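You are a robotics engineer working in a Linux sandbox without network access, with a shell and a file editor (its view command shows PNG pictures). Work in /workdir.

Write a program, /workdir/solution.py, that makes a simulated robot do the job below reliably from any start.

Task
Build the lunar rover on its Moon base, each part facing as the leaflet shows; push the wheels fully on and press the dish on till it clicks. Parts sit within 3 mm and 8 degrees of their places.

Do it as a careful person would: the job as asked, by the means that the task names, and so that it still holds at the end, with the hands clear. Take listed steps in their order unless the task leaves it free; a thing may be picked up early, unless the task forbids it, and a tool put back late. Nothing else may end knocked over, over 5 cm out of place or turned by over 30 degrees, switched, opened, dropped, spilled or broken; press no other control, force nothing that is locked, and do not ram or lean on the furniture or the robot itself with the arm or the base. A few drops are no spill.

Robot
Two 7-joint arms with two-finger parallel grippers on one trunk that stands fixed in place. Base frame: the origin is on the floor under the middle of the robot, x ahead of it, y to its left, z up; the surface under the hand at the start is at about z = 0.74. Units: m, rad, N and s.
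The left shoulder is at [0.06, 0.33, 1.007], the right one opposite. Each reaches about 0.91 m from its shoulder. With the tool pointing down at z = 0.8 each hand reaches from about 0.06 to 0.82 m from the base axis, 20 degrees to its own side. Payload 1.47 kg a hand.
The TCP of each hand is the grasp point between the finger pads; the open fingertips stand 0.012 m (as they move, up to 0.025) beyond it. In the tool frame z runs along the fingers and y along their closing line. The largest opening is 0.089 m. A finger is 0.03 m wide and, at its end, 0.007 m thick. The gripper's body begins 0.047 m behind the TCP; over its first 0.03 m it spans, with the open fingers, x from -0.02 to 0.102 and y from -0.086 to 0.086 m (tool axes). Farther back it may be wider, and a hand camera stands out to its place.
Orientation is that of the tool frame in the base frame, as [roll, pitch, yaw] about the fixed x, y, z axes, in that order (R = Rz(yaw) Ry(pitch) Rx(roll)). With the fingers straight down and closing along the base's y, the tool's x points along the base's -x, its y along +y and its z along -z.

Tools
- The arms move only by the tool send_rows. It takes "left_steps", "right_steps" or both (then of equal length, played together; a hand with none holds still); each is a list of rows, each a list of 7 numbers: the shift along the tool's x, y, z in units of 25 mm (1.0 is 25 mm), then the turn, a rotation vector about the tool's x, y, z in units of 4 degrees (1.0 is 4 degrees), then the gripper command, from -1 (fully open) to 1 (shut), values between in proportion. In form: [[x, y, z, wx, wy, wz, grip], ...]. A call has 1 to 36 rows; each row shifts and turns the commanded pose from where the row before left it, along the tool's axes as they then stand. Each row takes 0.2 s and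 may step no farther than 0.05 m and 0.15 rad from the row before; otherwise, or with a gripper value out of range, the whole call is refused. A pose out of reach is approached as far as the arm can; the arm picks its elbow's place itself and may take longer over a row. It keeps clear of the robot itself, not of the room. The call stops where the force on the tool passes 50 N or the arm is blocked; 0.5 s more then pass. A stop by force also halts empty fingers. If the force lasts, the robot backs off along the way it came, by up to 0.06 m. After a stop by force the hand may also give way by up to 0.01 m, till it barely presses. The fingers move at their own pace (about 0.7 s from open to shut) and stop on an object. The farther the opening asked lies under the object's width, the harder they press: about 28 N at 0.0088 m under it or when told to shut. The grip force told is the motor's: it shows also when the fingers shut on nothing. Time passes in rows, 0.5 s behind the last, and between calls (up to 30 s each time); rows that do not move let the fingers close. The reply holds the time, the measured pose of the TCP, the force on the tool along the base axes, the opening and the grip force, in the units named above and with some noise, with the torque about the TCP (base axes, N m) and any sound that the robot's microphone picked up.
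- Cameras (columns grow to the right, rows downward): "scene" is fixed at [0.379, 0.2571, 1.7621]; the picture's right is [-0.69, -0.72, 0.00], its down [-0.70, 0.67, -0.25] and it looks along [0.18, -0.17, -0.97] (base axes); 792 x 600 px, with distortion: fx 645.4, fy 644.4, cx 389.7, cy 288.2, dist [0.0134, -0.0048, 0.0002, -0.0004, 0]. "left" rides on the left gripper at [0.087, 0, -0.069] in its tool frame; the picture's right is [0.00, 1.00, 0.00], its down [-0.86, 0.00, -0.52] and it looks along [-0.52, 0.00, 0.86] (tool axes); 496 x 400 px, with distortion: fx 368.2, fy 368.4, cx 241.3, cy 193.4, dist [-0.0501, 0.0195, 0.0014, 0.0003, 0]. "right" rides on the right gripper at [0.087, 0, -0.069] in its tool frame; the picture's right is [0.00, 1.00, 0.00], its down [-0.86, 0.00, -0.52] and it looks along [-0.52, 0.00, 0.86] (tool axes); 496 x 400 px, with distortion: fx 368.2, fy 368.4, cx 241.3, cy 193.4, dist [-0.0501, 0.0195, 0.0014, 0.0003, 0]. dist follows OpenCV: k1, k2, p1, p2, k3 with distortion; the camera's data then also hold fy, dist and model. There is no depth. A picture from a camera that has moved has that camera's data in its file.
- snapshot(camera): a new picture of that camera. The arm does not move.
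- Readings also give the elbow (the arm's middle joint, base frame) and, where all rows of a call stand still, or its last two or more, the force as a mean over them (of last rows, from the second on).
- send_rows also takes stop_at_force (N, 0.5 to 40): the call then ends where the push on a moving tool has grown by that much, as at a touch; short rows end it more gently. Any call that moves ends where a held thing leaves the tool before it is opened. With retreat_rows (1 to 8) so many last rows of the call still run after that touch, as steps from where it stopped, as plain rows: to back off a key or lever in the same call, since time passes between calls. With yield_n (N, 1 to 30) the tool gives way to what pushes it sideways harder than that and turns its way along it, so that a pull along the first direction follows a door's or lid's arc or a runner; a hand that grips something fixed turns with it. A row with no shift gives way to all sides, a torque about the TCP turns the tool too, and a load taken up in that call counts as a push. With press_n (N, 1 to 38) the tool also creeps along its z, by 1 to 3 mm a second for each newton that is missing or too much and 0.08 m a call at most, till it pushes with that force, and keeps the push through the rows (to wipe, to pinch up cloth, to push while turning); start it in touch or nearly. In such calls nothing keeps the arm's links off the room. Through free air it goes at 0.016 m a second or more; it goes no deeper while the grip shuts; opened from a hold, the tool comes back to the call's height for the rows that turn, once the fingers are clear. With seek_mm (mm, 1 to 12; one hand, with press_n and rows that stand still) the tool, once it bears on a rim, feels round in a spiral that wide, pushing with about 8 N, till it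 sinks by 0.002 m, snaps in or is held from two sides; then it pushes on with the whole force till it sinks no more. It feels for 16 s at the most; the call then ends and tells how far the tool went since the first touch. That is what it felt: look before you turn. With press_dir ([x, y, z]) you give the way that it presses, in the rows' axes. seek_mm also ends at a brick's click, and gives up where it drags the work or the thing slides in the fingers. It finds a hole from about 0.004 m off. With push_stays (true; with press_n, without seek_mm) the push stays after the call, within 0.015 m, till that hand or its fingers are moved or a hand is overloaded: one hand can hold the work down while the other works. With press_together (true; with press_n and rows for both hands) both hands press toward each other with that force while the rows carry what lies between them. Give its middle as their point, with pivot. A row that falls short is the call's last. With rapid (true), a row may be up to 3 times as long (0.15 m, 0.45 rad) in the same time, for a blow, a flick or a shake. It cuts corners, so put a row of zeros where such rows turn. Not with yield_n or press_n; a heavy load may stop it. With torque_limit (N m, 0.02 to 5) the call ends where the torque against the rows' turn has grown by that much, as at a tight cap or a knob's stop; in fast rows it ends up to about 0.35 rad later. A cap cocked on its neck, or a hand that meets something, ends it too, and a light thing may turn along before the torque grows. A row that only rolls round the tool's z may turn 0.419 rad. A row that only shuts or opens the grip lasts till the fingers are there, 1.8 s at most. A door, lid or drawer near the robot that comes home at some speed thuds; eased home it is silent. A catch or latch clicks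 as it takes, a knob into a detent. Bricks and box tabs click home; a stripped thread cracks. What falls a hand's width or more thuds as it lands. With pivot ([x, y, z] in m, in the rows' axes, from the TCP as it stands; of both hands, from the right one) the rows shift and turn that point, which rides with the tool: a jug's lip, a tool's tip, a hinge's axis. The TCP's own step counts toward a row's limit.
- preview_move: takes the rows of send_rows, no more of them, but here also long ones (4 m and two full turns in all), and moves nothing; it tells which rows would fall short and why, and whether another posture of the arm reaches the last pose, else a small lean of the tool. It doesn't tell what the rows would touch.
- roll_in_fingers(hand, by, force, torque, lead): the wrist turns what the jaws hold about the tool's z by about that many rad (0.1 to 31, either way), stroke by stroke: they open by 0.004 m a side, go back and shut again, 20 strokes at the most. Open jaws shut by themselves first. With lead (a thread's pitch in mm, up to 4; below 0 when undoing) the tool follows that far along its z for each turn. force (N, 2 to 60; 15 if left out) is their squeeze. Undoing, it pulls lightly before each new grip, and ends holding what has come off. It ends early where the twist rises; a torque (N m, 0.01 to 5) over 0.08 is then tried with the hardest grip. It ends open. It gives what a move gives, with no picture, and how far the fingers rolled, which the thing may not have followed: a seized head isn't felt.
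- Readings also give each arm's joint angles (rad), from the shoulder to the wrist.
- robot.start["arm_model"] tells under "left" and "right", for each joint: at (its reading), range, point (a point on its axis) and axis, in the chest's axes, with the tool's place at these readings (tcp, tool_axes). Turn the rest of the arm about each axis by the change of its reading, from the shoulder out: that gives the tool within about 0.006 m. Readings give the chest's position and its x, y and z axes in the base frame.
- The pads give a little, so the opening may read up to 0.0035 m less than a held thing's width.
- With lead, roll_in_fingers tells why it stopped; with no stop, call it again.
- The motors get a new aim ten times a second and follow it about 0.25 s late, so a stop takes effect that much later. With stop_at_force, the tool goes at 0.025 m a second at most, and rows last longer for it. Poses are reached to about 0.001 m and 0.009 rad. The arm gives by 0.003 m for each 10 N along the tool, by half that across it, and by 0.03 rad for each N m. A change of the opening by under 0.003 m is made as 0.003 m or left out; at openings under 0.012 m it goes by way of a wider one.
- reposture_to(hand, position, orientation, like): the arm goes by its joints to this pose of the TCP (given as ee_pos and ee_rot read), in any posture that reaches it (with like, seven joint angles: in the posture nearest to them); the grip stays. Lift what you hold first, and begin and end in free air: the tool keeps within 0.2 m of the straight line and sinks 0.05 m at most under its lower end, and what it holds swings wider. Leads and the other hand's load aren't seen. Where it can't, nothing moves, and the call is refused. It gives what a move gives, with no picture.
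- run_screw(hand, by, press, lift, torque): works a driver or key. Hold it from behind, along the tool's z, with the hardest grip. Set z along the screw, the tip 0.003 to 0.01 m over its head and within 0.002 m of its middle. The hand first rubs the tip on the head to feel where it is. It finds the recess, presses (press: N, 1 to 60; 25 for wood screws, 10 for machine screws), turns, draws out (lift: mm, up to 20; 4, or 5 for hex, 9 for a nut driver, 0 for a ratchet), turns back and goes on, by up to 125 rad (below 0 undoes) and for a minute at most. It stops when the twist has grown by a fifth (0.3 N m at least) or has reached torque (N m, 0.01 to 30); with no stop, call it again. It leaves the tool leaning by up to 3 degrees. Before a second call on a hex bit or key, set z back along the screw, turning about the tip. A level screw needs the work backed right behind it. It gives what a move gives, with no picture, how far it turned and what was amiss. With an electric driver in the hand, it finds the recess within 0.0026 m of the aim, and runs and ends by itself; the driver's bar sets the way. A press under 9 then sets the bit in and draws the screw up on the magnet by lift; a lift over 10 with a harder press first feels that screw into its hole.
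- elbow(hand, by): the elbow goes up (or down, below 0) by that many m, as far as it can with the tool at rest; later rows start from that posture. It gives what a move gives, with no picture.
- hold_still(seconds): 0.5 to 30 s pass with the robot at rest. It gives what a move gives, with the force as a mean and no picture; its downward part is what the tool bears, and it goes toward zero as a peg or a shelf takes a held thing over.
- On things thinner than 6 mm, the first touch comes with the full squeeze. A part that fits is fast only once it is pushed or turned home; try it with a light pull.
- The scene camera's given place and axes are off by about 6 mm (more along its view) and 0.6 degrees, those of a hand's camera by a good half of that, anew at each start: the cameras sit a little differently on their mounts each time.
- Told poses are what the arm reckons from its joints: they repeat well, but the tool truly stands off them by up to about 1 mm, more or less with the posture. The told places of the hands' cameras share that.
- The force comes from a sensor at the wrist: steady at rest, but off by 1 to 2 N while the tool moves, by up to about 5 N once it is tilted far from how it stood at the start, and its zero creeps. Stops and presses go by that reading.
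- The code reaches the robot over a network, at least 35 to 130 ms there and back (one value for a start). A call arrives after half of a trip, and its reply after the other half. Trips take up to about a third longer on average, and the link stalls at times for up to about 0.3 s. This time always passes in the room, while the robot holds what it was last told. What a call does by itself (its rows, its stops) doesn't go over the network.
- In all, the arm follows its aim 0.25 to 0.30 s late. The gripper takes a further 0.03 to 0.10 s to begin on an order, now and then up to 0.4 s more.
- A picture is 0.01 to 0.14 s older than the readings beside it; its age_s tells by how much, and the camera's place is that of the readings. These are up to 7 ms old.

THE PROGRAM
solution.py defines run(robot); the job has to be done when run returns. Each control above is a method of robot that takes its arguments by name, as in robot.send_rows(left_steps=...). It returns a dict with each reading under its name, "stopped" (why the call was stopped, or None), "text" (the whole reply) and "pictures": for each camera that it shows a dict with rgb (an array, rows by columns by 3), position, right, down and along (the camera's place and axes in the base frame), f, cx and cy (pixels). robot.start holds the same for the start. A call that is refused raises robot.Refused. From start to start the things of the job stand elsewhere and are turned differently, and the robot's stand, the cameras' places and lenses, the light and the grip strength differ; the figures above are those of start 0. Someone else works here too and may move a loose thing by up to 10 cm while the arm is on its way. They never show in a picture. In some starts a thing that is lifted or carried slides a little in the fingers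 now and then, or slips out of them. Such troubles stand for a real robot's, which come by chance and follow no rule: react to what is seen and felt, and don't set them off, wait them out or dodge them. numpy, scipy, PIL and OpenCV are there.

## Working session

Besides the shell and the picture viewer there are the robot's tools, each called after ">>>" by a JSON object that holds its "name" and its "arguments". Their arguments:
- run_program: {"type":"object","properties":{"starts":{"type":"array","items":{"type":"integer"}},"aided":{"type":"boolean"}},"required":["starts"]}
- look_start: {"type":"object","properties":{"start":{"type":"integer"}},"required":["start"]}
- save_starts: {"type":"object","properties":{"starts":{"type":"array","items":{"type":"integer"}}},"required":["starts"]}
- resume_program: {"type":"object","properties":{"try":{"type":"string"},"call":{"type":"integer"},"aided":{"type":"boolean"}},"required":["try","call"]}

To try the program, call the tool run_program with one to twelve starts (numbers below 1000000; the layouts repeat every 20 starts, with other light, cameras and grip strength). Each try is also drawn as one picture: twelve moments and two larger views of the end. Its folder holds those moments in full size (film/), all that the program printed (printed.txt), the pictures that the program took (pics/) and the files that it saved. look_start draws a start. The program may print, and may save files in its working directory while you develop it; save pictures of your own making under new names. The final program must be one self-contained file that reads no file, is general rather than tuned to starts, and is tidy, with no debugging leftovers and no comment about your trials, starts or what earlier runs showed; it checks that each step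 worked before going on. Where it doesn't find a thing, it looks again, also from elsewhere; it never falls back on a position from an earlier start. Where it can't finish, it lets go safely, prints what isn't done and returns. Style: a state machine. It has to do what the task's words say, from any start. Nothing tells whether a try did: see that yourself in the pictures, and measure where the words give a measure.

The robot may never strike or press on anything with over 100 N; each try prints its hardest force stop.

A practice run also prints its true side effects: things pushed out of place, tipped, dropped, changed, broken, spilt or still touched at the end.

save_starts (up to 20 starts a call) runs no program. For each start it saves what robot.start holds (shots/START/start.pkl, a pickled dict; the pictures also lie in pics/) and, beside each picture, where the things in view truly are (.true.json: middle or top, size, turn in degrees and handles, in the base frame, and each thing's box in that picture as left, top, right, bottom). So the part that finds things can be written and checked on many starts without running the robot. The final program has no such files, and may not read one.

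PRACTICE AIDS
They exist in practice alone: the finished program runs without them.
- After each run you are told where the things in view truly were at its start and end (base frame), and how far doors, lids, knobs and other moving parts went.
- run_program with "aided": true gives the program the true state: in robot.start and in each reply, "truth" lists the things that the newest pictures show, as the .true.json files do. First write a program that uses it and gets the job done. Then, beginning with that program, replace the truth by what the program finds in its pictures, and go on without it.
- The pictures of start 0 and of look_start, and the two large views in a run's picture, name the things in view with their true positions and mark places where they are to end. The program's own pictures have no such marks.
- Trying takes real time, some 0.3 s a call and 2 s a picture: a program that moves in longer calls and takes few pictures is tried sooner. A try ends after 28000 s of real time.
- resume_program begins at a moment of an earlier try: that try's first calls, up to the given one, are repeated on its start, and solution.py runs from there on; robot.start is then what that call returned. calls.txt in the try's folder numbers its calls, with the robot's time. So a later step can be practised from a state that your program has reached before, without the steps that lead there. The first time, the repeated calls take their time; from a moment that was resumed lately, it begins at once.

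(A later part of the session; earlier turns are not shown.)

```bash
cd /workdir/dev && cat p7_plan.py
```

```text
# ---------------------------------------------------------------- grips and their planning

# Where each part can be held: closing axis, middle of the grip (mm), width (mm), and a cost.
HOLDS = {
    "chassis": [(EX, (0, -6, 30), 84.8, 0)],
    "wheel": [(EY, (0, 0, 0), 53.4, 0), (EX, (0, 0, 20), 17.2, 4)],
    "fender": [(EX, (12.8, 0, 26.5), 40.4, 0), (EY, (-1, 0, 23), 21.8, 1)],
    "seat": [(EY, (0, 14.2, 40), 5.6, 0), (EY, (0, 0.2, 14.2), 33.4, 1), (EX, (0, 14, 36), 33.4, 2)],
    "console": [(EY, (0, 0, 34), 15.6, 0), (EX, (0, 0, 34), 27.5, 0.5)],
    "camera": [(EX, (0, 2, 32), 15.4, 0), (EY, (0, -3.5, 30), 34.4, 2)],
    "mast": [(EY, (0, 0, 28), 11.8, 0), (EY, (0, 0, 56.5), 16, 3)],
    "dish": [(EY, (0, 0, 29), 12, 0), (EY, (0, 0, 19.5), 54, 12)],
}
# Holds for parts that have fallen over.
SPARE_HOLDS = {
    "chassis": [(EX, (0, y, 30), 84.8, 3) for y in (-40, 30)],
    "wheel": [(EY, (4, 0, 0), 53.4, 2)],
    "fender": [(EY, (x, 0, 12.3), 56, 4) for x in (14, 27)] + [(EZ, (2, 0, 14.15), 28.3, 3), (EY, (-1, 0, 6), 21.8, 3)],
    "seat": [hold for s in (-1, 1) for hold in ((EX, (0, 10 * s, 14), 33.4, 3), (EY, (10 * s, 14.2, 38), 5.6, 2),
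                                                (EY, (9 * s, 0.2, 14.2), 33.4, 3))],
    "console": [hold for s in (-1, 1) for hold in ((EX, (0, 4 * s, 35), 27.5, 2), (EY, (8 * s, 0, 35), 15.6, 2),
                                                   (EX, (0, 4 * s, 6), 23.7, 3), (EY, (6 * s, 0, 6), 15.8, 3))],
    "camera": [(EY, (x, -3.5, 30), 34.4, 3) for x in (-3, 3)] + [(EX, (0, y, 33), 15.4, 2) for y in (-5, 9)]
              + [(axis, (0, 0, 4), 17.9, 3) for axis in (EX, EY)],
    "mast": [(EY, (0, 0, 44), 11.8, 1), (EY, (0, 0, 6), 19, 3)],
    "dish": [(EY, (0, 0, 5), 17.8, 3)],
}
SPREAD = 5 * MM  # how far each finger stands off a part before the grip
RELEASE = 3.5 * MM  # and after it
MAX_STRETCH = 0.63
EASY, MAX_COST = 25, 60
HAND_GAP = 0.04  # the least room between the two arms
SHAFT = 11.8 * MM  # the mast's width


@dataclass(eq=False)
class Grip:
    """The tool's pose in a part's axes, the width held, and how poor a grip that is."""
    pose: np.ndarray
    width: float
    cost: float

    def opening(self, gap):
        return min(max(self.width + 2 * gap, 0.014), OPEN)


def box_distance(points, low, high):
    return np.linalg.norm(np.maximum(np.maximum(low - points, points - high), 0), axis=1).min(initial=1.0)


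@lru_cache(64)
def hand_boxes(width, opening):
    """The room that the hand takes while it comes in open and shuts: boxes in the tool's axes, for y > 0."""
    tip, inner, outer = finger_reach(width) + MM, width / 2, opening / 2
    return np.array([[(-0.016, inner, -0.050), (0.016, outer + 0.008, tip)],
                     [(-0.009, inner, -0.050), (0.009, outer + 0.016, tip - 0.012)],
                     [(-0.020, inner, -0.050), (0.020, outer + 0.038, tip - 0.045)],
                     [(-0.023, 0, -0.300), (0.045, 0.075, -0.042)],
                     [(-0.048, 0, -0.300), (0.045, 0.075, -0.072)],
                     [(0.045, 0, -0.300), (0.106, 0.025, -0.046)]])


@lru_cache(64)
def hand_corners(width, opening):
    boxes = hand_boxes(width, opening)
    corners = np.concatenate([boxes[:, ends, (0, 1, 2)] for ends in product((0, 1), repeat=3)])
    return np.r_[corners, corners * (1, -1, 1)]


@lru_cache(None)
def grips(kind, spare):
    """All the ways to hold a part: the fingers leant about the closing axis, shifted, deep or shallow."""
    found, holds = [], HOLDS[kind] + SPARE_HOLDS[kind] * spare
    for (axis, middle, width, cost), sign, lean in product(holds, (1, -1), np.arange(-180, 180, 10)):
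        closing, width = sign * axis, width * MM
        along = rot(closing * lean * DEG) @ (EX if axis is EZ else -EZ)
        axes = np.array([np.cross(closing, along), closing, along]).T
        local = (SHAPES[kind].cloud - np.array(middle) * MM) @ axes
        wider = local[np.abs(local[:, 1]) > width / 2 + 0.6 * MM] / MM
        for depth, shift in product((4, 7, 10, 13), (0, -7, 7, -11, 11)):
            if local[:, 2].min() / MM < depth - 62 and kind != "chassis":
                continue
            if np.any((np.abs(wider[:, 0] - shift) < 17) & (np.abs(wider[:, 2] - depth + 18) < 20)):
                continue
            tcp = np.array(middle) * MM + axes @ (shift * MM, 0, depth * MM - finger_reach(width))
            weakness = max(0, 10 - depth) ** 2 / 12 + shift ** 2 / 70
            found.append(Grip(frame(tcp, axes), width, cost + weakness))
    return found


class Room:
    """What the hand must keep clear of: the things seen, the table, whatever stands behind them, and failed grips."""

    def __init__(self, things, extent, failures=()):
        self.failures = failures
        self.cloud = np.concatenate([np.zeros((0, 3))] + [thing.cloud for thing in things])
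        self.backs = np.array([(np.cos(angle), np.sin(angle), -0.55) for angle in (0, 15 * DEG)])
        self.limits = (extent[:, :2] @ self.backs[:, :2].T).max(0) + 0.025 + self.backs[:, 2] * TABLE
        self.floor = FLOORS[1]

    def around(self, points, radius=0.33):
        """The part of the room round something that stands at these points."""
        room = copy(self)
        room.cloud = self.cloud[np.linalg.norm(self.cloud[:, :2] - points.mean(0)[:2], axis=1) < radius]
        room.floor = min(self.floor, points[:, 2].min())
        return room

    def clearance(self, tool, width, opening):
        corners = apply(tool, hand_corners(width, opening))
        low, high = corners.min(0), corners.max(0)
        points = self.cloud[self.cloud[:, 2] > low[2] - 6 * MM]
        points = apply(inverse(tool), points[np.all((points > low - 6 * MM) & (points < high + 6 * MM), axis=1)])
        points[:, 1] = np.abs(points[:, 1])
        return min(low[2] - self.floor, *(box_distance(points, *box) for box in hand_boxes(width, opening)))

    def overhang(self, tool):
        """How far the hand's camera or the wrist stands out over where nothing has been looked at."""
        camera, wrist = apply(tool, np.array([(0.105, 0, -0.05), (0, 0, -0.247)])) @ self.backs.T - self.limits
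        return max(0.0, *camera, *wrist + 0.07)

    def misgivings(self, tools):
        """The cost of setting the fingertips where they have failed before."""
        cost = 0.0
        for failure in self.failures:
            gaps = np.linalg.norm((tools - failure)[..., :3, :] @ (0, 0, 0.02, 1), axis=-1)
            cost += 15 * np.exp(-beyond(gaps, 0.01)) * (tools[..., :3, 1] @ failure[:3, 1]) ** 4
        return cost

    def top_along(self, start, end, radius):
        """The height of the tallest thing within radius of a line."""
        way, points = (end - start)[:2], self.cloud[:, :2] - start[:2]
        share = np.clip(points @ way / max(way @ way, 1e-9), 0, 1)
        near = np.linalg.norm(points - share[:, None] * way, axis=1) < radius
        return self.cloud[near, 2].max(initial=TABLE + 0.03)


def beyond(excess, scale):
    return (np.maximum(excess, 0) / scale) ** 2


def crowding(clearance):
    return beyond(5 * MM - clearance, 1.6 * MM)


def strain(arm, tools):
    """How hard these tool poses are for an arm; infinite where it can't take them."""
    lean = np.arccos(np.clip(-tools[..., 2, 2], -1, 1)) / DEG
    cost = np.full(lean.shape, np.inf)
    upright = lean < 62
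    if upright.any():
        tools, lean = tools[upright], lean[upright]
        stretch, roll, _ = arm.posture(tools)
        from_stop = np.minimum(roll, 2 * np.pi - roll) / DEG
        radius = np.linalg.norm(arm.wrist(tools)[:, :2], axis=1)
        x, y = np.moveaxis(tools[:, :2, :3] @ HAND_BALLS[:, :3].T + tools[:, :2, 3:], 1, 0)
        backed = tools.copy()  # where a leaning hand comes in from
        backed[:, :2, 3] += 0.1 * tools[:, :2, 2] / tools[:, 2:3, 2]
        possible = ((np.maximum(stretch, np.linalg.norm(arm.wrist(backed), axis=1)) < MAX_STRETCH) & (radius > 0.17)
                    & ((y * arm.side).min(1) > -0.24) & (y.min(1) > -0.51))
        cost[upright] = np.where(possible, 0, np.inf) + (
            lean / 10 + beyond(lean, 25) + beyond(lean - 50, 5) + beyond(stretch - 0.59, 0.02)
            + beyond(0.26 - radius, 0.02) + beyond(0.27 - x.min(1), 0.015)
            + beyond(25 - from_stop, 12) + beyond(8 - from_stop, 3))
    return cost


class Site:
    """One end of a move: the poses that a part has or may take there, and what they cost with each grip."""

    def __init__(self, arm, kind, pose, room, gap, options, watch=None):
        self.room, self.gap, self.options = room.around(Thing(kind, pose).cloud), gap, options
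        self.poses = pose @ symmetries(kind)
        self.tools = self.poses @ np.array([grip.pose for grip in options])[:, None]
        corners = np.array([hand_corners(grip.width, grip.opening(gap)).T for grip in options])
        lowest = (self.tools[..., 2, :3] @ corners).min(-1) + self.tools[..., 2, 3]
        self.costs = np.full(lowest.shape, np.inf)
        self.costs[lowest > self.room.floor + MM] = strain(arm, self.tools[lowest > self.room.floor + MM])
        self.costs += room.misgivings(self.tools)
        if watch is not None:  # the camera should look at the chassis, not past it
            seen = apply(inverse(watch), self.tools[..., :3, 3] + 0.05 * self.tools[..., :3, 0])[..., :2]
            past = np.linalg.norm(np.maximum(np.abs(seen + (0, 0.007)) - (0.025, 0.08), 0), axis=-1)
            slant = np.arccos(np.clip(-self.tools[..., 2, :3] @ MOUNT[:3, 2], -1, 1)) / DEG
            self.costs += np.minimum(beyond(past, 0.03), 9) + beyond(slant - 58, 4)
        self.bounds, self.chosen = (self.costs + crowding(lowest - self.room.floor)).min(1), {}

    def best(self, index):
        """The least cost of a grip here, and the part's pose for it."""
        if index not in self.chosen:
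            grip, least, pose = self.options[index], MAX_COST, None
            for k in np.argsort(self.costs[index]):
                if self.costs[index, k] >= least:
                    break
                tool = self.tools[index, k]
                clear = self.room.clearance(tool, grip.width, grip.opening(self.gap))
                cost = self.costs[index, k] + crowding(clear) + self.room.overhang(tool) / 0.004
                if clear > MM and cost < least:
                    least, pose = cost, self.poses[k]
            self.bounds[index], self.chosen[index] = np.inf if pose is None else least, pose
        return self.bounds[index], self.chosen[index]

    def usable(self):
        return any(self.best(index)[0] < EASY for index in np.argsort(self.bounds))


@dataclass(eq=False)
class Move:
    """A part taken by one arm with one grip from one pose to another."""
    arm: Arm
    thing: Thing
    grip: Grip
    start: np.ndarray
    end: np.ndarray
    cost: float


def best_move(sources, targets, limit=MAX_COST):
    """The cheapest move from one of the sources (arm, part and site) to that arm's target site, or None."""
    move, limit = None, min(limit, MAX_COST)
    for arm, thing, source in sources:
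        own, target = np.array([grip.cost for grip in source.options]), targets[arm]
        bounds = own + source.bounds + target.bounds
        for index in np.argsort(bounds):
            if bounds[index] >= limit:
                break
            picking, start = source.best(index)
            if own[index] + picking + target.bounds[index] < limit:
                placing, end = target.best(index)
                if own[index] + picking + placing < limit:
                    limit = own[index] + picking + placing
                    move = Move(arm, thing, source.options[index], start, end, limit)
    return move


def detour(move):
    """The cost of a move after which a part still can't go on: a fallen part may be righted, or turned round."""
    before, after = (uprightness(move.thing.kind, pose) for pose in (move.start, move.end))
    if before > FALLEN or after < before - 0.1:
        return np.inf
    return 400 - 100 * (after - before) - 5 * gap_between(move.start, move.end)[1]


def touches(arm, point, room):
    """The best tool poses that set the shut fingertips on a point from above, each with its cost."""
    room, found = room.around(point[None]), []
    for spin, axis, lean in product(range(0, 360, 20), (EX, EY), range(-40, 41, 10)):
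        axes = rot(EZ * spin * DEG) @ DOWN @ rot(axis * lean * DEG)
        edge = np.r_[-np.sign(axes[2, :2].round(3)) * (0.014, 0.007), finger_reach(0)]
        tool = frame(point - axes @ edge, axes)
        cost = strain(arm, tool[None])[0] + room.overhang(tool) / 0.004
        if cost < np.inf and (lean or axis is EX) and room.clearance(shifted(tool, EZ * 8 * MM), 0, 0) > 3 * MM:
            found.append((cost, tool))
    return sorted(found, key=lambda touch: touch[0])[:120]


def braces(arm, mast, room):
    """The tool poses that grip the mast from the side, between its foot and its collar, each with its cost."""
    room, found = room.around(mast.cloud), []
    room.floor = TABLE + 0.025  # the pegs in the trays
    for spin, lean in product(range(0, 360, 10), (50, 55, 60)):
        axes = rot(EZ * spin * DEG) @ DOWN @ rot(-EY * lean * DEG)
        tool = frame(apply(mast.pose, EZ * (19 + lean / 5) * MM) + axes[:, 2] * (4 * MM - finger_reach(SHAFT)), axes)
        clear = room.clearance(tool, SHAFT, SHAFT + 2 * SPREAD)
        cost = strain(arm, tool[None])[0] + room.overhang(tool) / 0.004 + crowding(clear)
        if cost < MAX_COST and clear > MM:
            found.append((cost, tool))
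    return found


def separation(balls, others):
    return (np.linalg.norm(balls[0][:, None] - others[0], axis=2) - balls[1][:, None] - others[1]).min()


def passes(arm, goal, others, gap, shut=False):
    """Whether an arm keeps that gap to the other arm's balls all the way from its parking place to a goal."""
    return all(separation(arm.balls(pose, shut), others) > gap for pose in arm.path(arm.parking, [goal]))


def best_pair(arms, options):
    """The cheapest way for two arms to take one of their options each, one after the other: its cost and the poses."""
    options = [[(cost, tool, arm.balls(tool, True)) for cost, tool in own] for arm, own in zip(arms, options)]
    pairs = [(one[0] + other[0] + beyond(0.07 - gap, 0.012), one, other) for one, other in product(*options)
             if (gap := separation(one[2], other[2])) > HAND_GAP]
    for cost, one, other in sorted(pairs, key=lambda pair: pair[0])[:1500]:
        if passes(arms[1], shifted(other[1], EZ * 0.03), one[2], HAND_GAP, True):
            return cost, np.array([one[1], other[1]])
    return np.inf, None


def lookout(arm, target, distance, slant, room, others=None, roll=0):
    """The easiest tool pose for a look at a target, clear of the other arm's balls; None if there is none."""
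    options = list(product(np.arange(15, 350, 10) * DEG, (0, 6, 12)))
    tools = np.array([arm.viewpoint(target, distance, turn, (slant - less) * DEG) for turn, less in options])
    costs = strain(arm, tools) + [abs(turn - roll) + less / 3 for turn, less in options]
    for k in np.argsort(costs):
        if costs[k] < np.inf and not room.overhang(tools[k]) and (not others or passes(arm, tools[k], others, 0.06)):
            return tools[k]
    return None
```

```bash
cd /workdir/dev && sed -n 1,330p p8_build.py
```

```text
# ---------------------------------------------------------------- the job

SURVEY = {"left": ((0.44, 0.12, 5), (0.66, 0.14, 24), (0.66, 0.40, 22), (0.44, 0.42, 5)),  # x, y and slant
          "right": ((0.44, -0.05, 5), (0.66, -0.06, 24), (0.66, -0.29, 22), (0.44, -0.31, 5))}
SEEN = 0.3  # the least support of something that is there
GATE = 4 * MM  # how far before its stud, axle or socket a part is lined up
REAR_BOX, DISH_KNOB = np.array([7, 78, 51.6]) * MM, np.array([0, 0, 32.6]) * MM
MAX_SETBACKS, MAX_MOVES = 10, 50


class Builder:
    """The state machine: each state is a method that gives the next one."""

    def __init__(self, robot):
        self.robot = robot
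        self.arms = [Arm(robot, name) for name in ("left", "right")]
        self.places = leaflet()
        self.base = Thing("base", frame(EZ * TABLE))
        self.met = []  # all parts that have been seen
        self.loose, self.unsure = [], []  # those that lie about, and those that need a look all round
        self.doubts, self.failures = [], []  # things that weren't as thought, and tool poses that did no good
        self.spots, self.extent, self.clutter = [], None, None
        self.place = self.places[0]  # the leaflet's step in hand
        self.move = self.target = None  # the move in hand, and where it goes: that step's place or a bare spot
        self.held = None  # the pose of the held part in the tool's axes
        self.calibrated = set()
        self.surveys = self.moves = self.setbacks = self.misses = 0
        self.clicked = self.inspected = self.spare = False

    def run(self):
        state = self.survey
        while state:
            try:
                state = state()
            except self.robot.Refused as refusal:
                again = self.survey if self.held is None else self.put_aside
                state = None if state == self.finish else self.setback(f"refused: {refusal}", again)

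    def setback(self, reason, state):
        print(f"{self.place.kind}: {reason}")
        self.setbacks += 1
        if self.setbacks <= MAX_SETBACKS:
            return state
        return self.put_aside if self.held is not None and self.setbacks <= MAX_SETBACKS + 2 else self.finish

    def give_up(self, thing, reason):
        """A part wasn't as thought: it is looked for anew, and the rover checked if it lay by that."""
        self.doubts.append(thing)
        if thing in self.loose:
            self.loose.remove(thing)
        return self.setback(reason, self.inspect if self.by_rover(thing) else self.survey)

    # ------------------------------------------------------------ what is known

    @property
    def built(self):
        return [place.part for place in self.places if place.part]

    def things(self, but=None):
        return [thing for thing in [self.base] + self.built + self.loose if thing is not but]

    def missing(self, loose):
        """How many parts of each kind are neither on the rover nor among these."""
        return Counter(place.kind for place in self.places if not place.part) - Counter(thing.kind for thing in loose)

    def room(self, but=None):
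        return Room(self.things(but), self.extent, self.failures)

    def by_rover(self, thing):
        return self.places[0].done and gap_between(thing.pose, self.base.pose)[0] < 0.16

    def host(self, place):
        """The pose of what a place is on."""
        return next((thing.pose for thing in [self.base] + self.built if thing.kind == place.host), np.eye(4))

    def goal(self, place):
        return self.host(place) @ place.pose

    def seat(self, place):
        """The pose in which a part comes to rest in its place."""
        return self.goal(place) @ SAG.get(place.kind, np.eye(4))

    def way(self, place):
        return self.host(place)[:3, :3] @ place.way

    def error(self, place, pose):
        """How far a part at this pose is short of its place, off to the side of it, and turned from it."""
        middle, goal, way = SHAPES[place.kind].middle, self.goal(place), self.way(place)
        shift = apply(self.seat(place), middle) - apply(pose, middle)
        turn = rotvec(inverse(goal) @ pose @ min(symmetries(place.kind), key=lambda s: gap_between(goal, pose @ s)[1]))
        if len(symmetries(place.kind)) > 1:
            turn = np.cross(turn, place.way)
        return shift @ way, np.linalg.norm(np.cross(shift, way)), np.linalg.norm(turn)

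    def rover(self, kinds):
        """The parts of these kinds that are in their places, as one shape in the base's axes; and the others."""
        parts = [place.part for place in self.places if place.done] + [self.base]
        parts, shape = [part for part in parts if part.kind in kinds], Shape()
        for part in parts:
            shape.add(part.shape, inverse(self.base.pose) @ part.pose)
        return shape, [thing for thing in self.things() if thing not in parts]

    def move_rover(self, pose):
        change = planar(*pose[:2, 3], TABLE, yaw_of(pose)) @ inverse(self.base.pose)
        for thing in [self.base] + self.built:
            thing.pose = change @ thing.pose

    def forget(self, place):
        """A part isn't in its place, and so neither is what was on it."""
        place.part, place.done = None, False
        self.clicked &= place.kind != "dish"
        for other in self.places:
            if other.host == place.kind:
                self.forget(other)

    def other(self, arm):
        return next(item for item in self.arms if item is not arm)

    # ------------------------------------------------------------ getting about

    def load(self, arm):
        return self.move.thing if self.held is not None and arm is self.move.arm else None

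    def headroom(self, arm, pose, top):
        """How far a tool pose must rise for the hand and its load to pass over that height."""
        points = apply(pose, hand_corners(arm.opening, arm.opening))
        if self.load(arm):
            points = np.r_[points, apply(pose @ self.held, self.move.thing.shape.cloud)]
        return max(0.0, top + 0.02 - points[:, 2].min())

    def travel(self, arm, goal, back=EZ):
        """Rises, and goes across to a pose that lies back from the goal just enough to clear all things."""
        if self.extent is None:
            return arm.swing(goal)
        room, start = self.room(self.load(arm)), arm.aim
        top = room.top_along(start[:3, 3], goal[:3, 3], 0.2)
        start = shifted(start, EZ * self.headroom(arm, start, top))
        end = shifted(goal, back / back[2] * self.headroom(arm, goal, top))
        overhangs = [room.overhang(pose) for pose in arm.path(arm.aim, [start, end])]
        lift = EZ * min(2 * (max(overhangs) - max(overhangs[0], overhangs[-1])), 0.06)
        arm.glide(shifted(start, lift))
        return not arm.reply["stopped"] and arm.swing(shifted(end, lift)) and (not lift.any() or arm.glide(end))

    def make_way(self, arm):
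        """Parks the other arm; tells whether it is out of the way."""
        other = self.other(arm)
        return gap_between(other.aim, other.parking)[0] < 0.02 or self.travel(other, other.parking)

    def look_from(self, arm, tool):
        self.make_way(arm)
        arm.set_grip(OPEN)
        self.travel(arm, tool)
        return arm.look()

    def tool_for(self, back):
        """The tool's pose for the held part to stand that far short of where it goes."""
        goal = shifted(self.goal(self.target), -self.way(self.target) * back)
        planned = self.move.end @ self.move.grip.pose
        return min(goal @ symmetries(self.target.kind) @ inverse(self.held),
                   key=lambda tool: gap_between(tool, planned)[1])

    def let_go(self):
        """Opens a little, backs off, opens wide and looks."""
        arm, thing = self.move.arm, self.move.thing
        thing.pose, self.held = arm.tool @ self.held, None
        arm.spread(min(arm.opening + 2 * RELEASE + MM, OPEN))
        top = Room(self.things() + [thing], self.extent).top_along(arm.aim[:3, 3], arm.aim[:3, 3], 0.07)
        back = max(0.05, (self.headroom(arm, arm.aim, top) - 0.015) / -arm.aim[2, 2])
        arm.glide(arm.aim @ frame(-EZ * back), pace=0.01)
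        arm.spread(OPEN)
        return arm.look()

    # ------------------------------------------------------------ measuring

    def find_rover(self, view, slack, others=()):
        """The base's pose by the chassis and the parts on its studs; None if they don't show there."""
        body, rest = self.rover(("chassis", "fender", "seat", "console", "camera"))
        rest = [thing for thing in rest if thing in self.built] + list(others)
        pose, support = locate(body, self.base.pose, view, slack, rest, reach=36, turns=(-3, -1.5, 0, 1.5, 3), tries=2)
        plausible = gap_between(pose, self.base.pose)[0] < 3 * MM or painted(body, pose, view, rest)[0] > 0.7
        return pose if support > SEEN and plausible else None

    def measure_rover(self, view, others=()):
        pose = self.find_rover(view, STANDING, others)
        if pose is not None:
            self.move_rover(pose)
        return pose is not None

    def measure_held(self, view):
        """Follows the held part if it has slid; tells whether it is seen between the fingers."""
        thing = self.move.thing
        thing.pose = view.tool @ self.held
        if view.opening < EMPTY:
            return False
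        pose, support = seen_in_hand(thing, view)
        moved = np.linalg.norm(view.project(apply(pose, thing.shape.cloud)) - view.project(thing.cloud), axis=1)
        if support > SEEN and moved.mean() > 2:
            thing.pose, self.held = pose, inverse(view.tool) @ pose
        return support > SEEN

    def measure_host(self, view):
        """Finds what the held part goes on, in the same picture as the part."""
        thing = self.move.thing
        if self.target.host == "base":
            view = self.other(self.move.arm).look()
            seen, support = locate(thing.shape, thing.pose, view, (4, 4, 0.1, 0.1, 0.1, 1), reach=8)
            pose, backing = locate(self.base.shape, self.base.pose, view, STANDING, [Thing(thing.kind, seen)])
            if min(support, backing) > SEEN:
                self.move_rover(thing.pose @ inverse(seen) @ pose)
            return min(support, backing) > SEEN
        if self.target.host and not self.measure_rover(view, [thing]):
            return False
        if self.target.host == "mast":
            mast = self.built[-1]
            mast.pose = locate(mast.shape, mast.pose, view, (0.4, 0.4, 0.3, 1.5, 1.5, 1), [thing], reach=6)[0]
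        return True

    def judge(self, place, views):
        """Takes note of how a part sits in its place; tells whether it is seen there at all."""
        pose, support = seen_in_place(Thing(place.kind, self.seat(place)), views, self.things(place.part))
        short, aside, turn = self.error(place, pose)
        place.done = support > SEEN and short < 2.8 * MM and aside < 5 * MM and turn < 12 * DEG
        place.part.pose = pose if support > SEEN and not place.done else self.seat(place)
        return support > SEEN

    # ------------------------------------------------------------ planning

    def site(self, arm, place, options, but):
        watch = shifted(self.base.pose, self.way(place) * (place.depth + GATE)) if place.host else None
        return Site(arm, place.kind, self.goal(place), self.room(but), RELEASE, options, watch)

    def sources(self, things):
        return [(arm, thing, Site(arm, thing.kind, thing.pose, self.room(thing), SPREAD, grips(thing.kind, self.spare)))
                for arm in self.arms for thing in things]

    def targets(self, place):
        return {arm: self.site(arm, place, grips(place.kind, self.spare), place.part) for arm in self.arms}

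    def blocker(self, place):
        """The nearest of the later steps, if no hand can get at this place any more; else None."""
        later = [other for other in self.places[self.places.index(place):] if other.done and other.kind != place.kind]
        if later and not any(site.usable() for site in self.targets(place).values()):
            return min(later, key=lambda other: np.linalg.norm(other.part.middle - self.goal(place)[:3, 3]))
        return None

    def asides(self, kind, rest):
        """Places on the bare table where a part could lie that way."""
        reach = np.linalg.norm(apply(rest, SHAPES[kind].cloud)[:, :2], axis=1).max()
        things = self.things(self.move.thing if self.held is not None else None)
        room, spots = Room(things + [doubt for doubt in self.doubts if doubt.kind == "spot"], self.extent), []
        for spot in self.spots:
            if (len(spots) < 6 and all(np.linalg.norm(spot - other) > 0.08 for other in spots)
                    and np.linalg.norm(room.cloud[:, :2] - spot[:2], axis=1).min() > reach + 0.01):
                spots.append(spot)
        yaws = (0, 90) if kind == "wheel" else range(0, 360, 90)
        return [Place(kind, None, planar(*spot, yaw * DEG) @ rest, -EZ, 0.015) for spot in spots for yaw in yaws]

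    def plan_relay(self, place, sources, limit):
        """A move to a bare spot from where a part can go on to its place, or else to lie there more handily."""
        best, targets, kind = None, self.targets(place), place.kind
        for rest in rests(kind) + attitudes(kind) * (kind == "dish"):  # a dish set on its rim tips upright
            for aside in self.asides(kind, rest):
                move = best_move(sources, self.targets(aside), 2 * limit)
                if move:
                    onward = best_move(self.sources([Thing(kind, aside.pose)]), targets)
                    cost = move.cost / 2 + (onward.cost if onward else detour(move))
                    if cost < limit:
                        best, limit = (move, aside), cost
            if best and limit < 2 * MAX_COST:
                break
        return best

    def plan(self, places, things):
        """Plans a move of one of these parts to the hardest of the places, or a relay; tells whether there is any."""
        sources = self.sources(things)
        plans = [(best_move(sources, self.targets(place)), place) for place in places]
        move, self.place = max(plans, key=lambda plan: plan[0].cost if plan[0] else -1)
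        self.move, self.target = move, self.place
        if move and move.cost < EASY:
            return True
        blocker = None if move else self.blocker(self.place)
        if blocker:
            self.place, sources = blocker, self.sources([blocker.part])
        relay = self.plan_relay(self.place, sources, move.cost - 5 if move else np.inf)
        if relay:
            self.move, self.target = relay
        return self.move is not None

    def replan(self, targets, limit):
        """Picks the place that the part goes to most easily as it is now held; tells whether there is any."""
        grip = Grip(inverse(self.held), self.move.grip.width, 0)
        for target in targets:
            cost, end = self.site(self.move.arm, target, [grip], self.move.thing).best(0)
            if cost < limit:
                limit, self.target, self.move.grip, self.move.end = cost, target, grip, end
        return self.move.grip is grip

    # ------------------------------------------------------------ states

    def survey(self):
        """Looks over the whole table, from other places each time, and lists what lies there."""
        views, shift = [], self.surveys % 3
        self.surveys += 1
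        for arm in self.arms:
            own = [self.look_from(arm, arm.viewpoint((x, y + 0.05 * shift * arm.side, TABLE), 0.42, 25 * DEG,
                                                     (slant + 4 * shift) * DEG)) for x, y, slant in SURVEY[arm.name]]
            eye = None if arm.name in self.calibrated else calibrate(own)
            if eye is not None:
                arm.eye = eye
                self.calibrated.add(arm.name)
            for view in own:
                view.eye = arm.eye
            views += own
        overview, standing = Overview(views, self.clutter), [self.base] + self.built
        model = Thing("base", np.eye(4), self.rover(SHAPES)[0])
        found = overview.search([model], [(TABLE, np.ones_like(overview.table))], 1, [], [])
        if not found:
            return self.setback("the base isn't found", self.survey)
        self.move_rover(found[0].pose)
        known = [thing for thing in self.loose if overview.weigh(thing, standing) > 0.6 * SURE[thing.kind]]
        overview.lost = [thing for thing in self.met if thing not in known + standing]
        found = overview.loose_parts(self.missing(known), standing, known, self.doubts)
        self.loose, self.unsure = known + found, [thing for thing in found if self.clutter or not upright(thing)]
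        self.met += [thing for thing in found if thing not in self.unsure]
        self.spots = overview.spots()
        if not self.clutter:
            self.extent = np.concatenate([thing.cloud for thing in self.things()])
            self.clutter = overview.as_clutter()
        return self.choose
```

```bash
cd /workdir/dev && sed -n 330,610p p8_build.py
```

```text
    def examine(self):
        """Looks from all round at a part that has been moved or has fallen, to see just how it lies."""
        thing = self.unsure.pop()
        arm, distance = self.arms[int(thing.middle[1] < 0)], 0.22 + np.ptp(thing.shape.cloud, axis=0).max() / 2
        tools = [lookout(arm, thing.middle, distance, 25, self.room(), roll=roll * DEG) for roll in (50, 170, 290)]
        views = [self.look_from(arm, tool) for tool in tools if tool is not None]
        pose, score = seen_all_round(thing, views, self.things(thing)) if views else (thing.pose, 0)
        if score > SURE[thing.kind] * credit(thing, self.doubts):
            thing.pose = pose
            self.met.append(thing)
        else:
            self.doubts.append(thing)
            self.loose.remove(thing)
        return self.choose

    def choose(self):
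        """Takes the leaflet's next step and plans which arm brings which part; fallen parts go first."""
        if self.unsure:
            return self.examine
        self.place = next((place for place in self.places if not place.done), self.places[-1])
        self.moves += 1
        if self.moves > MAX_MOVES or self.setbacks > MAX_SETBACKS:
            return self.finish
        if self.place.done:
            return self.press if not self.clicked else self.finish if self.inspected else self.inspect
        alike = [place for place in self.places if place.kind == self.place.kind and not place.done]
        things = [thing for thing in self.loose if thing.kind == self.place.kind]
        askew = [place for place in alike if place.part]
        if askew:
            alike, things = askew[:1], [askew[0].part]
        if not things:
            return self.setback("not found", self.survey)
        self.misses, self.inspected = 0, False
        fallen = [thing for thing in things if uprightness(thing.kind, thing.pose) < FALLEN]
        for group, self.spare in ((fallen, True), (things, False), (things, True)):
            if group and self.plan(alike, group):
                return self.approach
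        self.doubts += things
        self.loose = [thing for thing in self.loose if thing not in things]
        self.failures.clear()
        return self.setback("no way to bring it", self.inspect if askew else self.survey)

    def approach(self):
        """Goes over the part and looks whether it lies as thought."""
        arm, thing = self.move.arm, self.move.thing
        tool = self.move.start @ self.move.grip.pose
        arm.set_grip(OPEN)
        if not (self.make_way(arm) and self.travel(arm, tool, -tool[:3, 2])):
            self.failures.append(tool)
            return self.setback("the hand didn't get there", self.survey)
        view, grip = arm.look(), self.move.grip
        arm.zero = arm.force
        if self.by_rover(thing):
            self.measure_rover(view, [thing])
        pose, score = closer_look(thing, view, self.things(thing))
        if score < SURE[thing.kind] * credit(thing, self.doubts):
            return self.give_up(thing, "not where it was")
        shift, turn = gap_between(thing.pose, pose)
        self.move.start, thing.pose = pose @ inverse(thing.pose) @ self.move.start, pose
        room = self.room(thing).around(thing.cloud)
        clear = room.clearance(self.move.start @ grip.pose, grip.width, grip.opening(SPREAD))
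        return self.grasp if shift < 0.008 and turn < 10 * DEG and clear > MM / 2 else self.choose

    def grasp(self):
        """Comes down round the part, grips it, and sees how it sits in the fingers."""
        arm, thing, grip = self.move.arm, self.move.thing, self.move.grip
        tool = self.move.start @ grip.pose
        above = shifted(tool, -tool[:3, 2] * (arm.aim[2, 3] - tool[2, 3]) / -tool[2, 2])
        arm.set_grip(grip.opening(SPREAD))
        arm.glide(above, above, above)
        if not arm.glide(tool, pace=0.005, stop_at_force=4):
            arm.glide(above)
            self.failures.append(tool)
            return self.give_up(thing, "the fingers met something")
        arm.settle(tool)
        arm.spread(0)
        view = arm.look()
        thing.pose = shifted(self.move.start, view.tool[:3, 1] * (view.tool[:3, 1] @ (view.tool - tool)[:3, 3]))
        pose, support = locate_in(frame(thing.middle), thing, view, (3, 3, 0.1, 0.1, 0.1, 3), reach=8)
        if support < SEEN or not -3.5 * MM < view.opening - grip.width < 2 * MM:
            arm.spread(grip.opening(SPREAD))
            arm.glide(above)
            self.failures.append(tool)
            return self.give_up(thing, "the grip failed")
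        thing.pose, self.held = pose, inverse(view.tool) @ pose
        if thing in self.loose:
            self.loose.remove(thing)
            return self.carry
        self.forget(self.place)
        short, aside, turn = self.error(self.place, pose)
        on_its_way = self.target is self.place and short < self.place.depth and aside < 3 * MM and turn < 20 * DEG
        return self.insert if on_its_way else self.draw_back

    def carry(self):
        """Takes the part to above where it goes; for the chassis, which hides its socket, the other hand watches."""
        arm, watcher = self.move.arm, self.other(self.move.arm)
        self.make_way(arm)
        if not self.travel(arm, self.tool_for(self.target.depth + GATE)):
            return self.setback("the way was cut short", self.put_aside)
        if self.target.host == "base":
            tool = lookout(watcher, self.base.middle, 0.40, 45, self.room(), arm.balls(arm.aim))
            if tool is None or not self.travel(watcher, tool):
                return self.setback("the other hand can't watch", self.put_aside)
        return self.align

    def align(self):
        """Looks and corrects until the part stands right before where it goes."""
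        arm = self.move.arm
        for _ in range(5):
            view = arm.look()
            if not self.measure_held(view):
                return self.setback("not seen in the fingers", self.put_aside)
            if not self.measure_host(view):
                return self.setback("its place isn't where it was", self.put_aside)
            shift, turn = gap_between(inverse(self.held), self.move.grip.pose)
            if shift > 5 * MM or turn > 5 * DEG:
                onward = self.carry if self.replan([self.target], EASY) else self.put_aside
                return self.setback("slid in the fingers", onward)
            gate = self.tool_for(self.target.depth + GATE)
            near = gap_between(gate, arm.tool)[0] < 2 * MM
            if not near:
                arm.glide(shifted(gate, EZ * max(0.0, arm.aim[2, 3] - gate[2, 3])))
            if not arm.glide(gate, pace=0.004, stop_at_force=3):
                self.misses += 1
                return self.setback("met something on the way down", self.carry if self.misses < 3 else self.put_aside)
            if near or not self.target.host:
                break
        arm.settle(gate)
        arm.pause()
        arm.zero = arm.force
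        return self.insert if self.target.host else self.set_down

    def insert(self):
        """Slides the part home, giving way to the side where it catches; a wheel is pushed up to its collar."""
        arm, way, depth = self.move.arm, self.way(self.target), self.target.depth
        seated, beyond = (2.5, 3.5 * MM) if self.target.kind == "wheel" else (1.2, -0.6 * MM)
        sight = (arm.aim @ MOUNT)[:3, 2]
        dither = unit(sight - sight @ way * way) * (0, 1.5, -1.5)[self.misses % 3] * MM
        home = shifted(self.tool_for(0), dither)
        free, nearest, stalls = min(depth, way @ (home - arm.tool)[:3, 3]), np.inf, 0
        arm.glide(shifted(arm.aim, dither), shifted(home, -way * min(0.4 * free, 4 * MM)), pace=0.001, stop_at_force=2.5)
        while stalls < 7 and arm.opening > EMPTY:
            short, resistance = way @ (home - arm.tool)[:3, 3], way @ (arm.zero - arm.force)
            if resistance < seated:
                free = short
            elif free - short > 0.55 * depth:  # it has missed, and tips the rover
                break
            if short < -beyond or (short < min(0.3 * depth, 2.5 * MM + stalls * MM) and resistance > seated):
                return self.release
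            nearest, stalls = (short, 0) if short < nearest - 0.7 * MM else (nearest, stalls + 1)
            ahead = 0 if resistance > 3.5 else 2 if resistance < 1 and 4 * MM < short < depth - 4 * MM else 0.8
            arm.creep(way, ahead * MM)
        self.misses += 1
        return self.setback("didn't go on", self.draw_back)

    def draw_back(self):
        """Draws the held part off its place, and feels that the rover doesn't come along."""
        arm, way, start = self.move.arm, self.way(self.place), self.move.arm.aim
        for _ in np.arange(self.error(self.place, arm.tool @ self.held)[0], self.place.depth + GATE, 2 * MM):
            arm.creep(-way, 2 * MM)
        arm.pause()
        if self.place.host != "base" and way @ (arm.force - arm.zero) > 0.8:
            arm.glide(start, pace=0.002)
            return self.setback("sticks", self.release)
        return self.carry if not self.misses else self.align if self.misses < 4 else self.put_aside

    def release(self):
        """Lets go, backs off and looks whether the part sits in its place."""
        thing, place = self.move.thing, self.place
        view = self.let_go()
        if place.host != "base":
            self.measure_rover(view, [thing])
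        place.part = thing
        self.judge(place, [view])
        if not place.done:
            return self.setback("doesn't seem to sit right", self.inspect)
        self.setbacks, self.failures = 0, []
        return self.choose

    def put_aside(self):
        """Takes a part that can't go on as it is held back to where it lay, or to a bare spot."""
        arm, kind = self.move.arm, self.move.thing.kind
        arm.pause()
        if self.misses > 2:
            self.failures.append(self.move.end @ self.move.grip.pose)
        self.misses += 1
        if arm.opening < EMPTY:
            self.move.thing.pose, self.held = arm.tool @ self.held, None
            return self.inspect if self.built else self.survey
        self.make_way(arm)
        choices = [self.asides(kind, rest) for rest in rests(kind)]
        former = Thing("spot", self.move.start, SHAPES[kind])
        if former.cloud[:, 2].min() < FLOORS[1] + 2 * MM and credit(former, self.doubts) == 1:
            choices.insert(0, [Place(kind, None, self.move.start, -EZ, 0.015)])
        if any(self.replan(targets, MAX_COST) for targets in choices):
            self.travel(arm, self.tool_for(self.target.depth + GATE))
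        else:
            self.travel(arm, shifted(arm.aim, (self.move.start - arm.aim @ self.held)[:3, 3]))
        return self.set_down

    def set_down(self):
        """Lowers the part until it touches, lets go and looks how it lies."""
        arm, thing = self.move.arm, self.move.thing
        drop = apply(arm.tool @ self.held, thing.shape.cloud)[:, 2].min() - TABLE
        if not arm.touch(shifted(arm.aim, -EZ * drop), 9 * MM) and self.setbacks <= MAX_SETBACKS:
            here = arm.tool @ self.held
            self.doubts.append(Thing("spot", here, thing.shape))
            return self.setback("no table felt under it", self.put_aside)
        view = self.let_go()
        if self.misses:
            return self.survey
        thing.pose = shifted(thing.pose, EZ * (TABLE - thing.cloud[:, 2].min()))
        thing.pose, score = closer_look(thing, view, self.things())
        self.loose.append(thing)
        return self.choose if score > SURE[thing.kind] else self.survey

    def press(self):
        """One hand keeps the rover's rear down while the other presses the dish until it clicks."""
        chassis = self.built[0]
        points = [apply(chassis.pose, REAR_BOX), apply(self.built[-1].pose, DISH_KNOB)]
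        _, tools, arms = min(((*best_pair(arms, points, self.room()), arms) for arms in (self.arms, self.arms[::-1])),
                             key=lambda option: option[0])
        if tools is None or not self.make_way(arms[0]):
            return self.setback("can't be reached with both hands", self.finish)
        ready = True
        for arm, tool in zip(arms, inverse(chassis.pose) @ tools):
            arm.set_grip(0)
            ready = (ready and self.travel(arm, chassis.pose @ tool) and self.measure_rover(arm.look())
                     and arm.touch(chassis.pose @ tool))
        self.clicked, self.inspected = ready and press_down(*arms), False
        for arm in arms[::-1]:
            self.travel(arm, arm.parking)
        return self.inspect if self.clicked else self.setback("didn't click", self.inspect if ready else self.survey)

    def inspect(self):
        """Looks at the rover from two sides and judges every part on it afresh."""
        views = []
        for arm in self.arms:
            tool = lookout(arm, self.base.middle + EZ * 0.04, 0.3, 42, self.room(), roll=70 * DEG)
            view = self.look_from(arm, arm.home if tool is None else tool)
            if self.places[0].done:
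                pose = self.find_rover(view, (4, 4, 1, 1, 1, 3))
            else:
                pose, support = locate(self.base.shape, self.base.pose, view, STANDING, self.built)
                pose = pose if support > SEEN else None
            if pose is not None:
                view.tool = self.base.pose @ inverse(pose) @ view.tool
                views.append(view)
        if not views:
            if not self.places[0].done:
                self.forget(self.places[0])
            return self.setback("the rover isn't where it was", self.survey)
        for place in self.places:
            if place.part and not (place.done and place.host == "base"):
                shown = max(painted(place.part.shape, self.seat(place), view, self.things(place.part))[1]
                            for view in views)
                if shown > 0.25 and not self.judge(place, views):
                    self.forget(place)
        self.inspected = True
        return self.survey if self.missing(self.loose) else self.choose

    def finish(self):
        """Tells what is left undone and takes the hands clear."""
        undone = [place.kind for place in self.places if not place.done] + ["the dish's click"] * (not self.clicked)
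        print("Not done: " + ", ".join(undone) if undone else "The rover is built.")
        if self.held is not None:
            self.set_down()
        self.make_way(self.arms[0])
        for arm in self.arms:
            self.travel(arm, arm.home)


def run(robot):
    Builder(robot).run()
```

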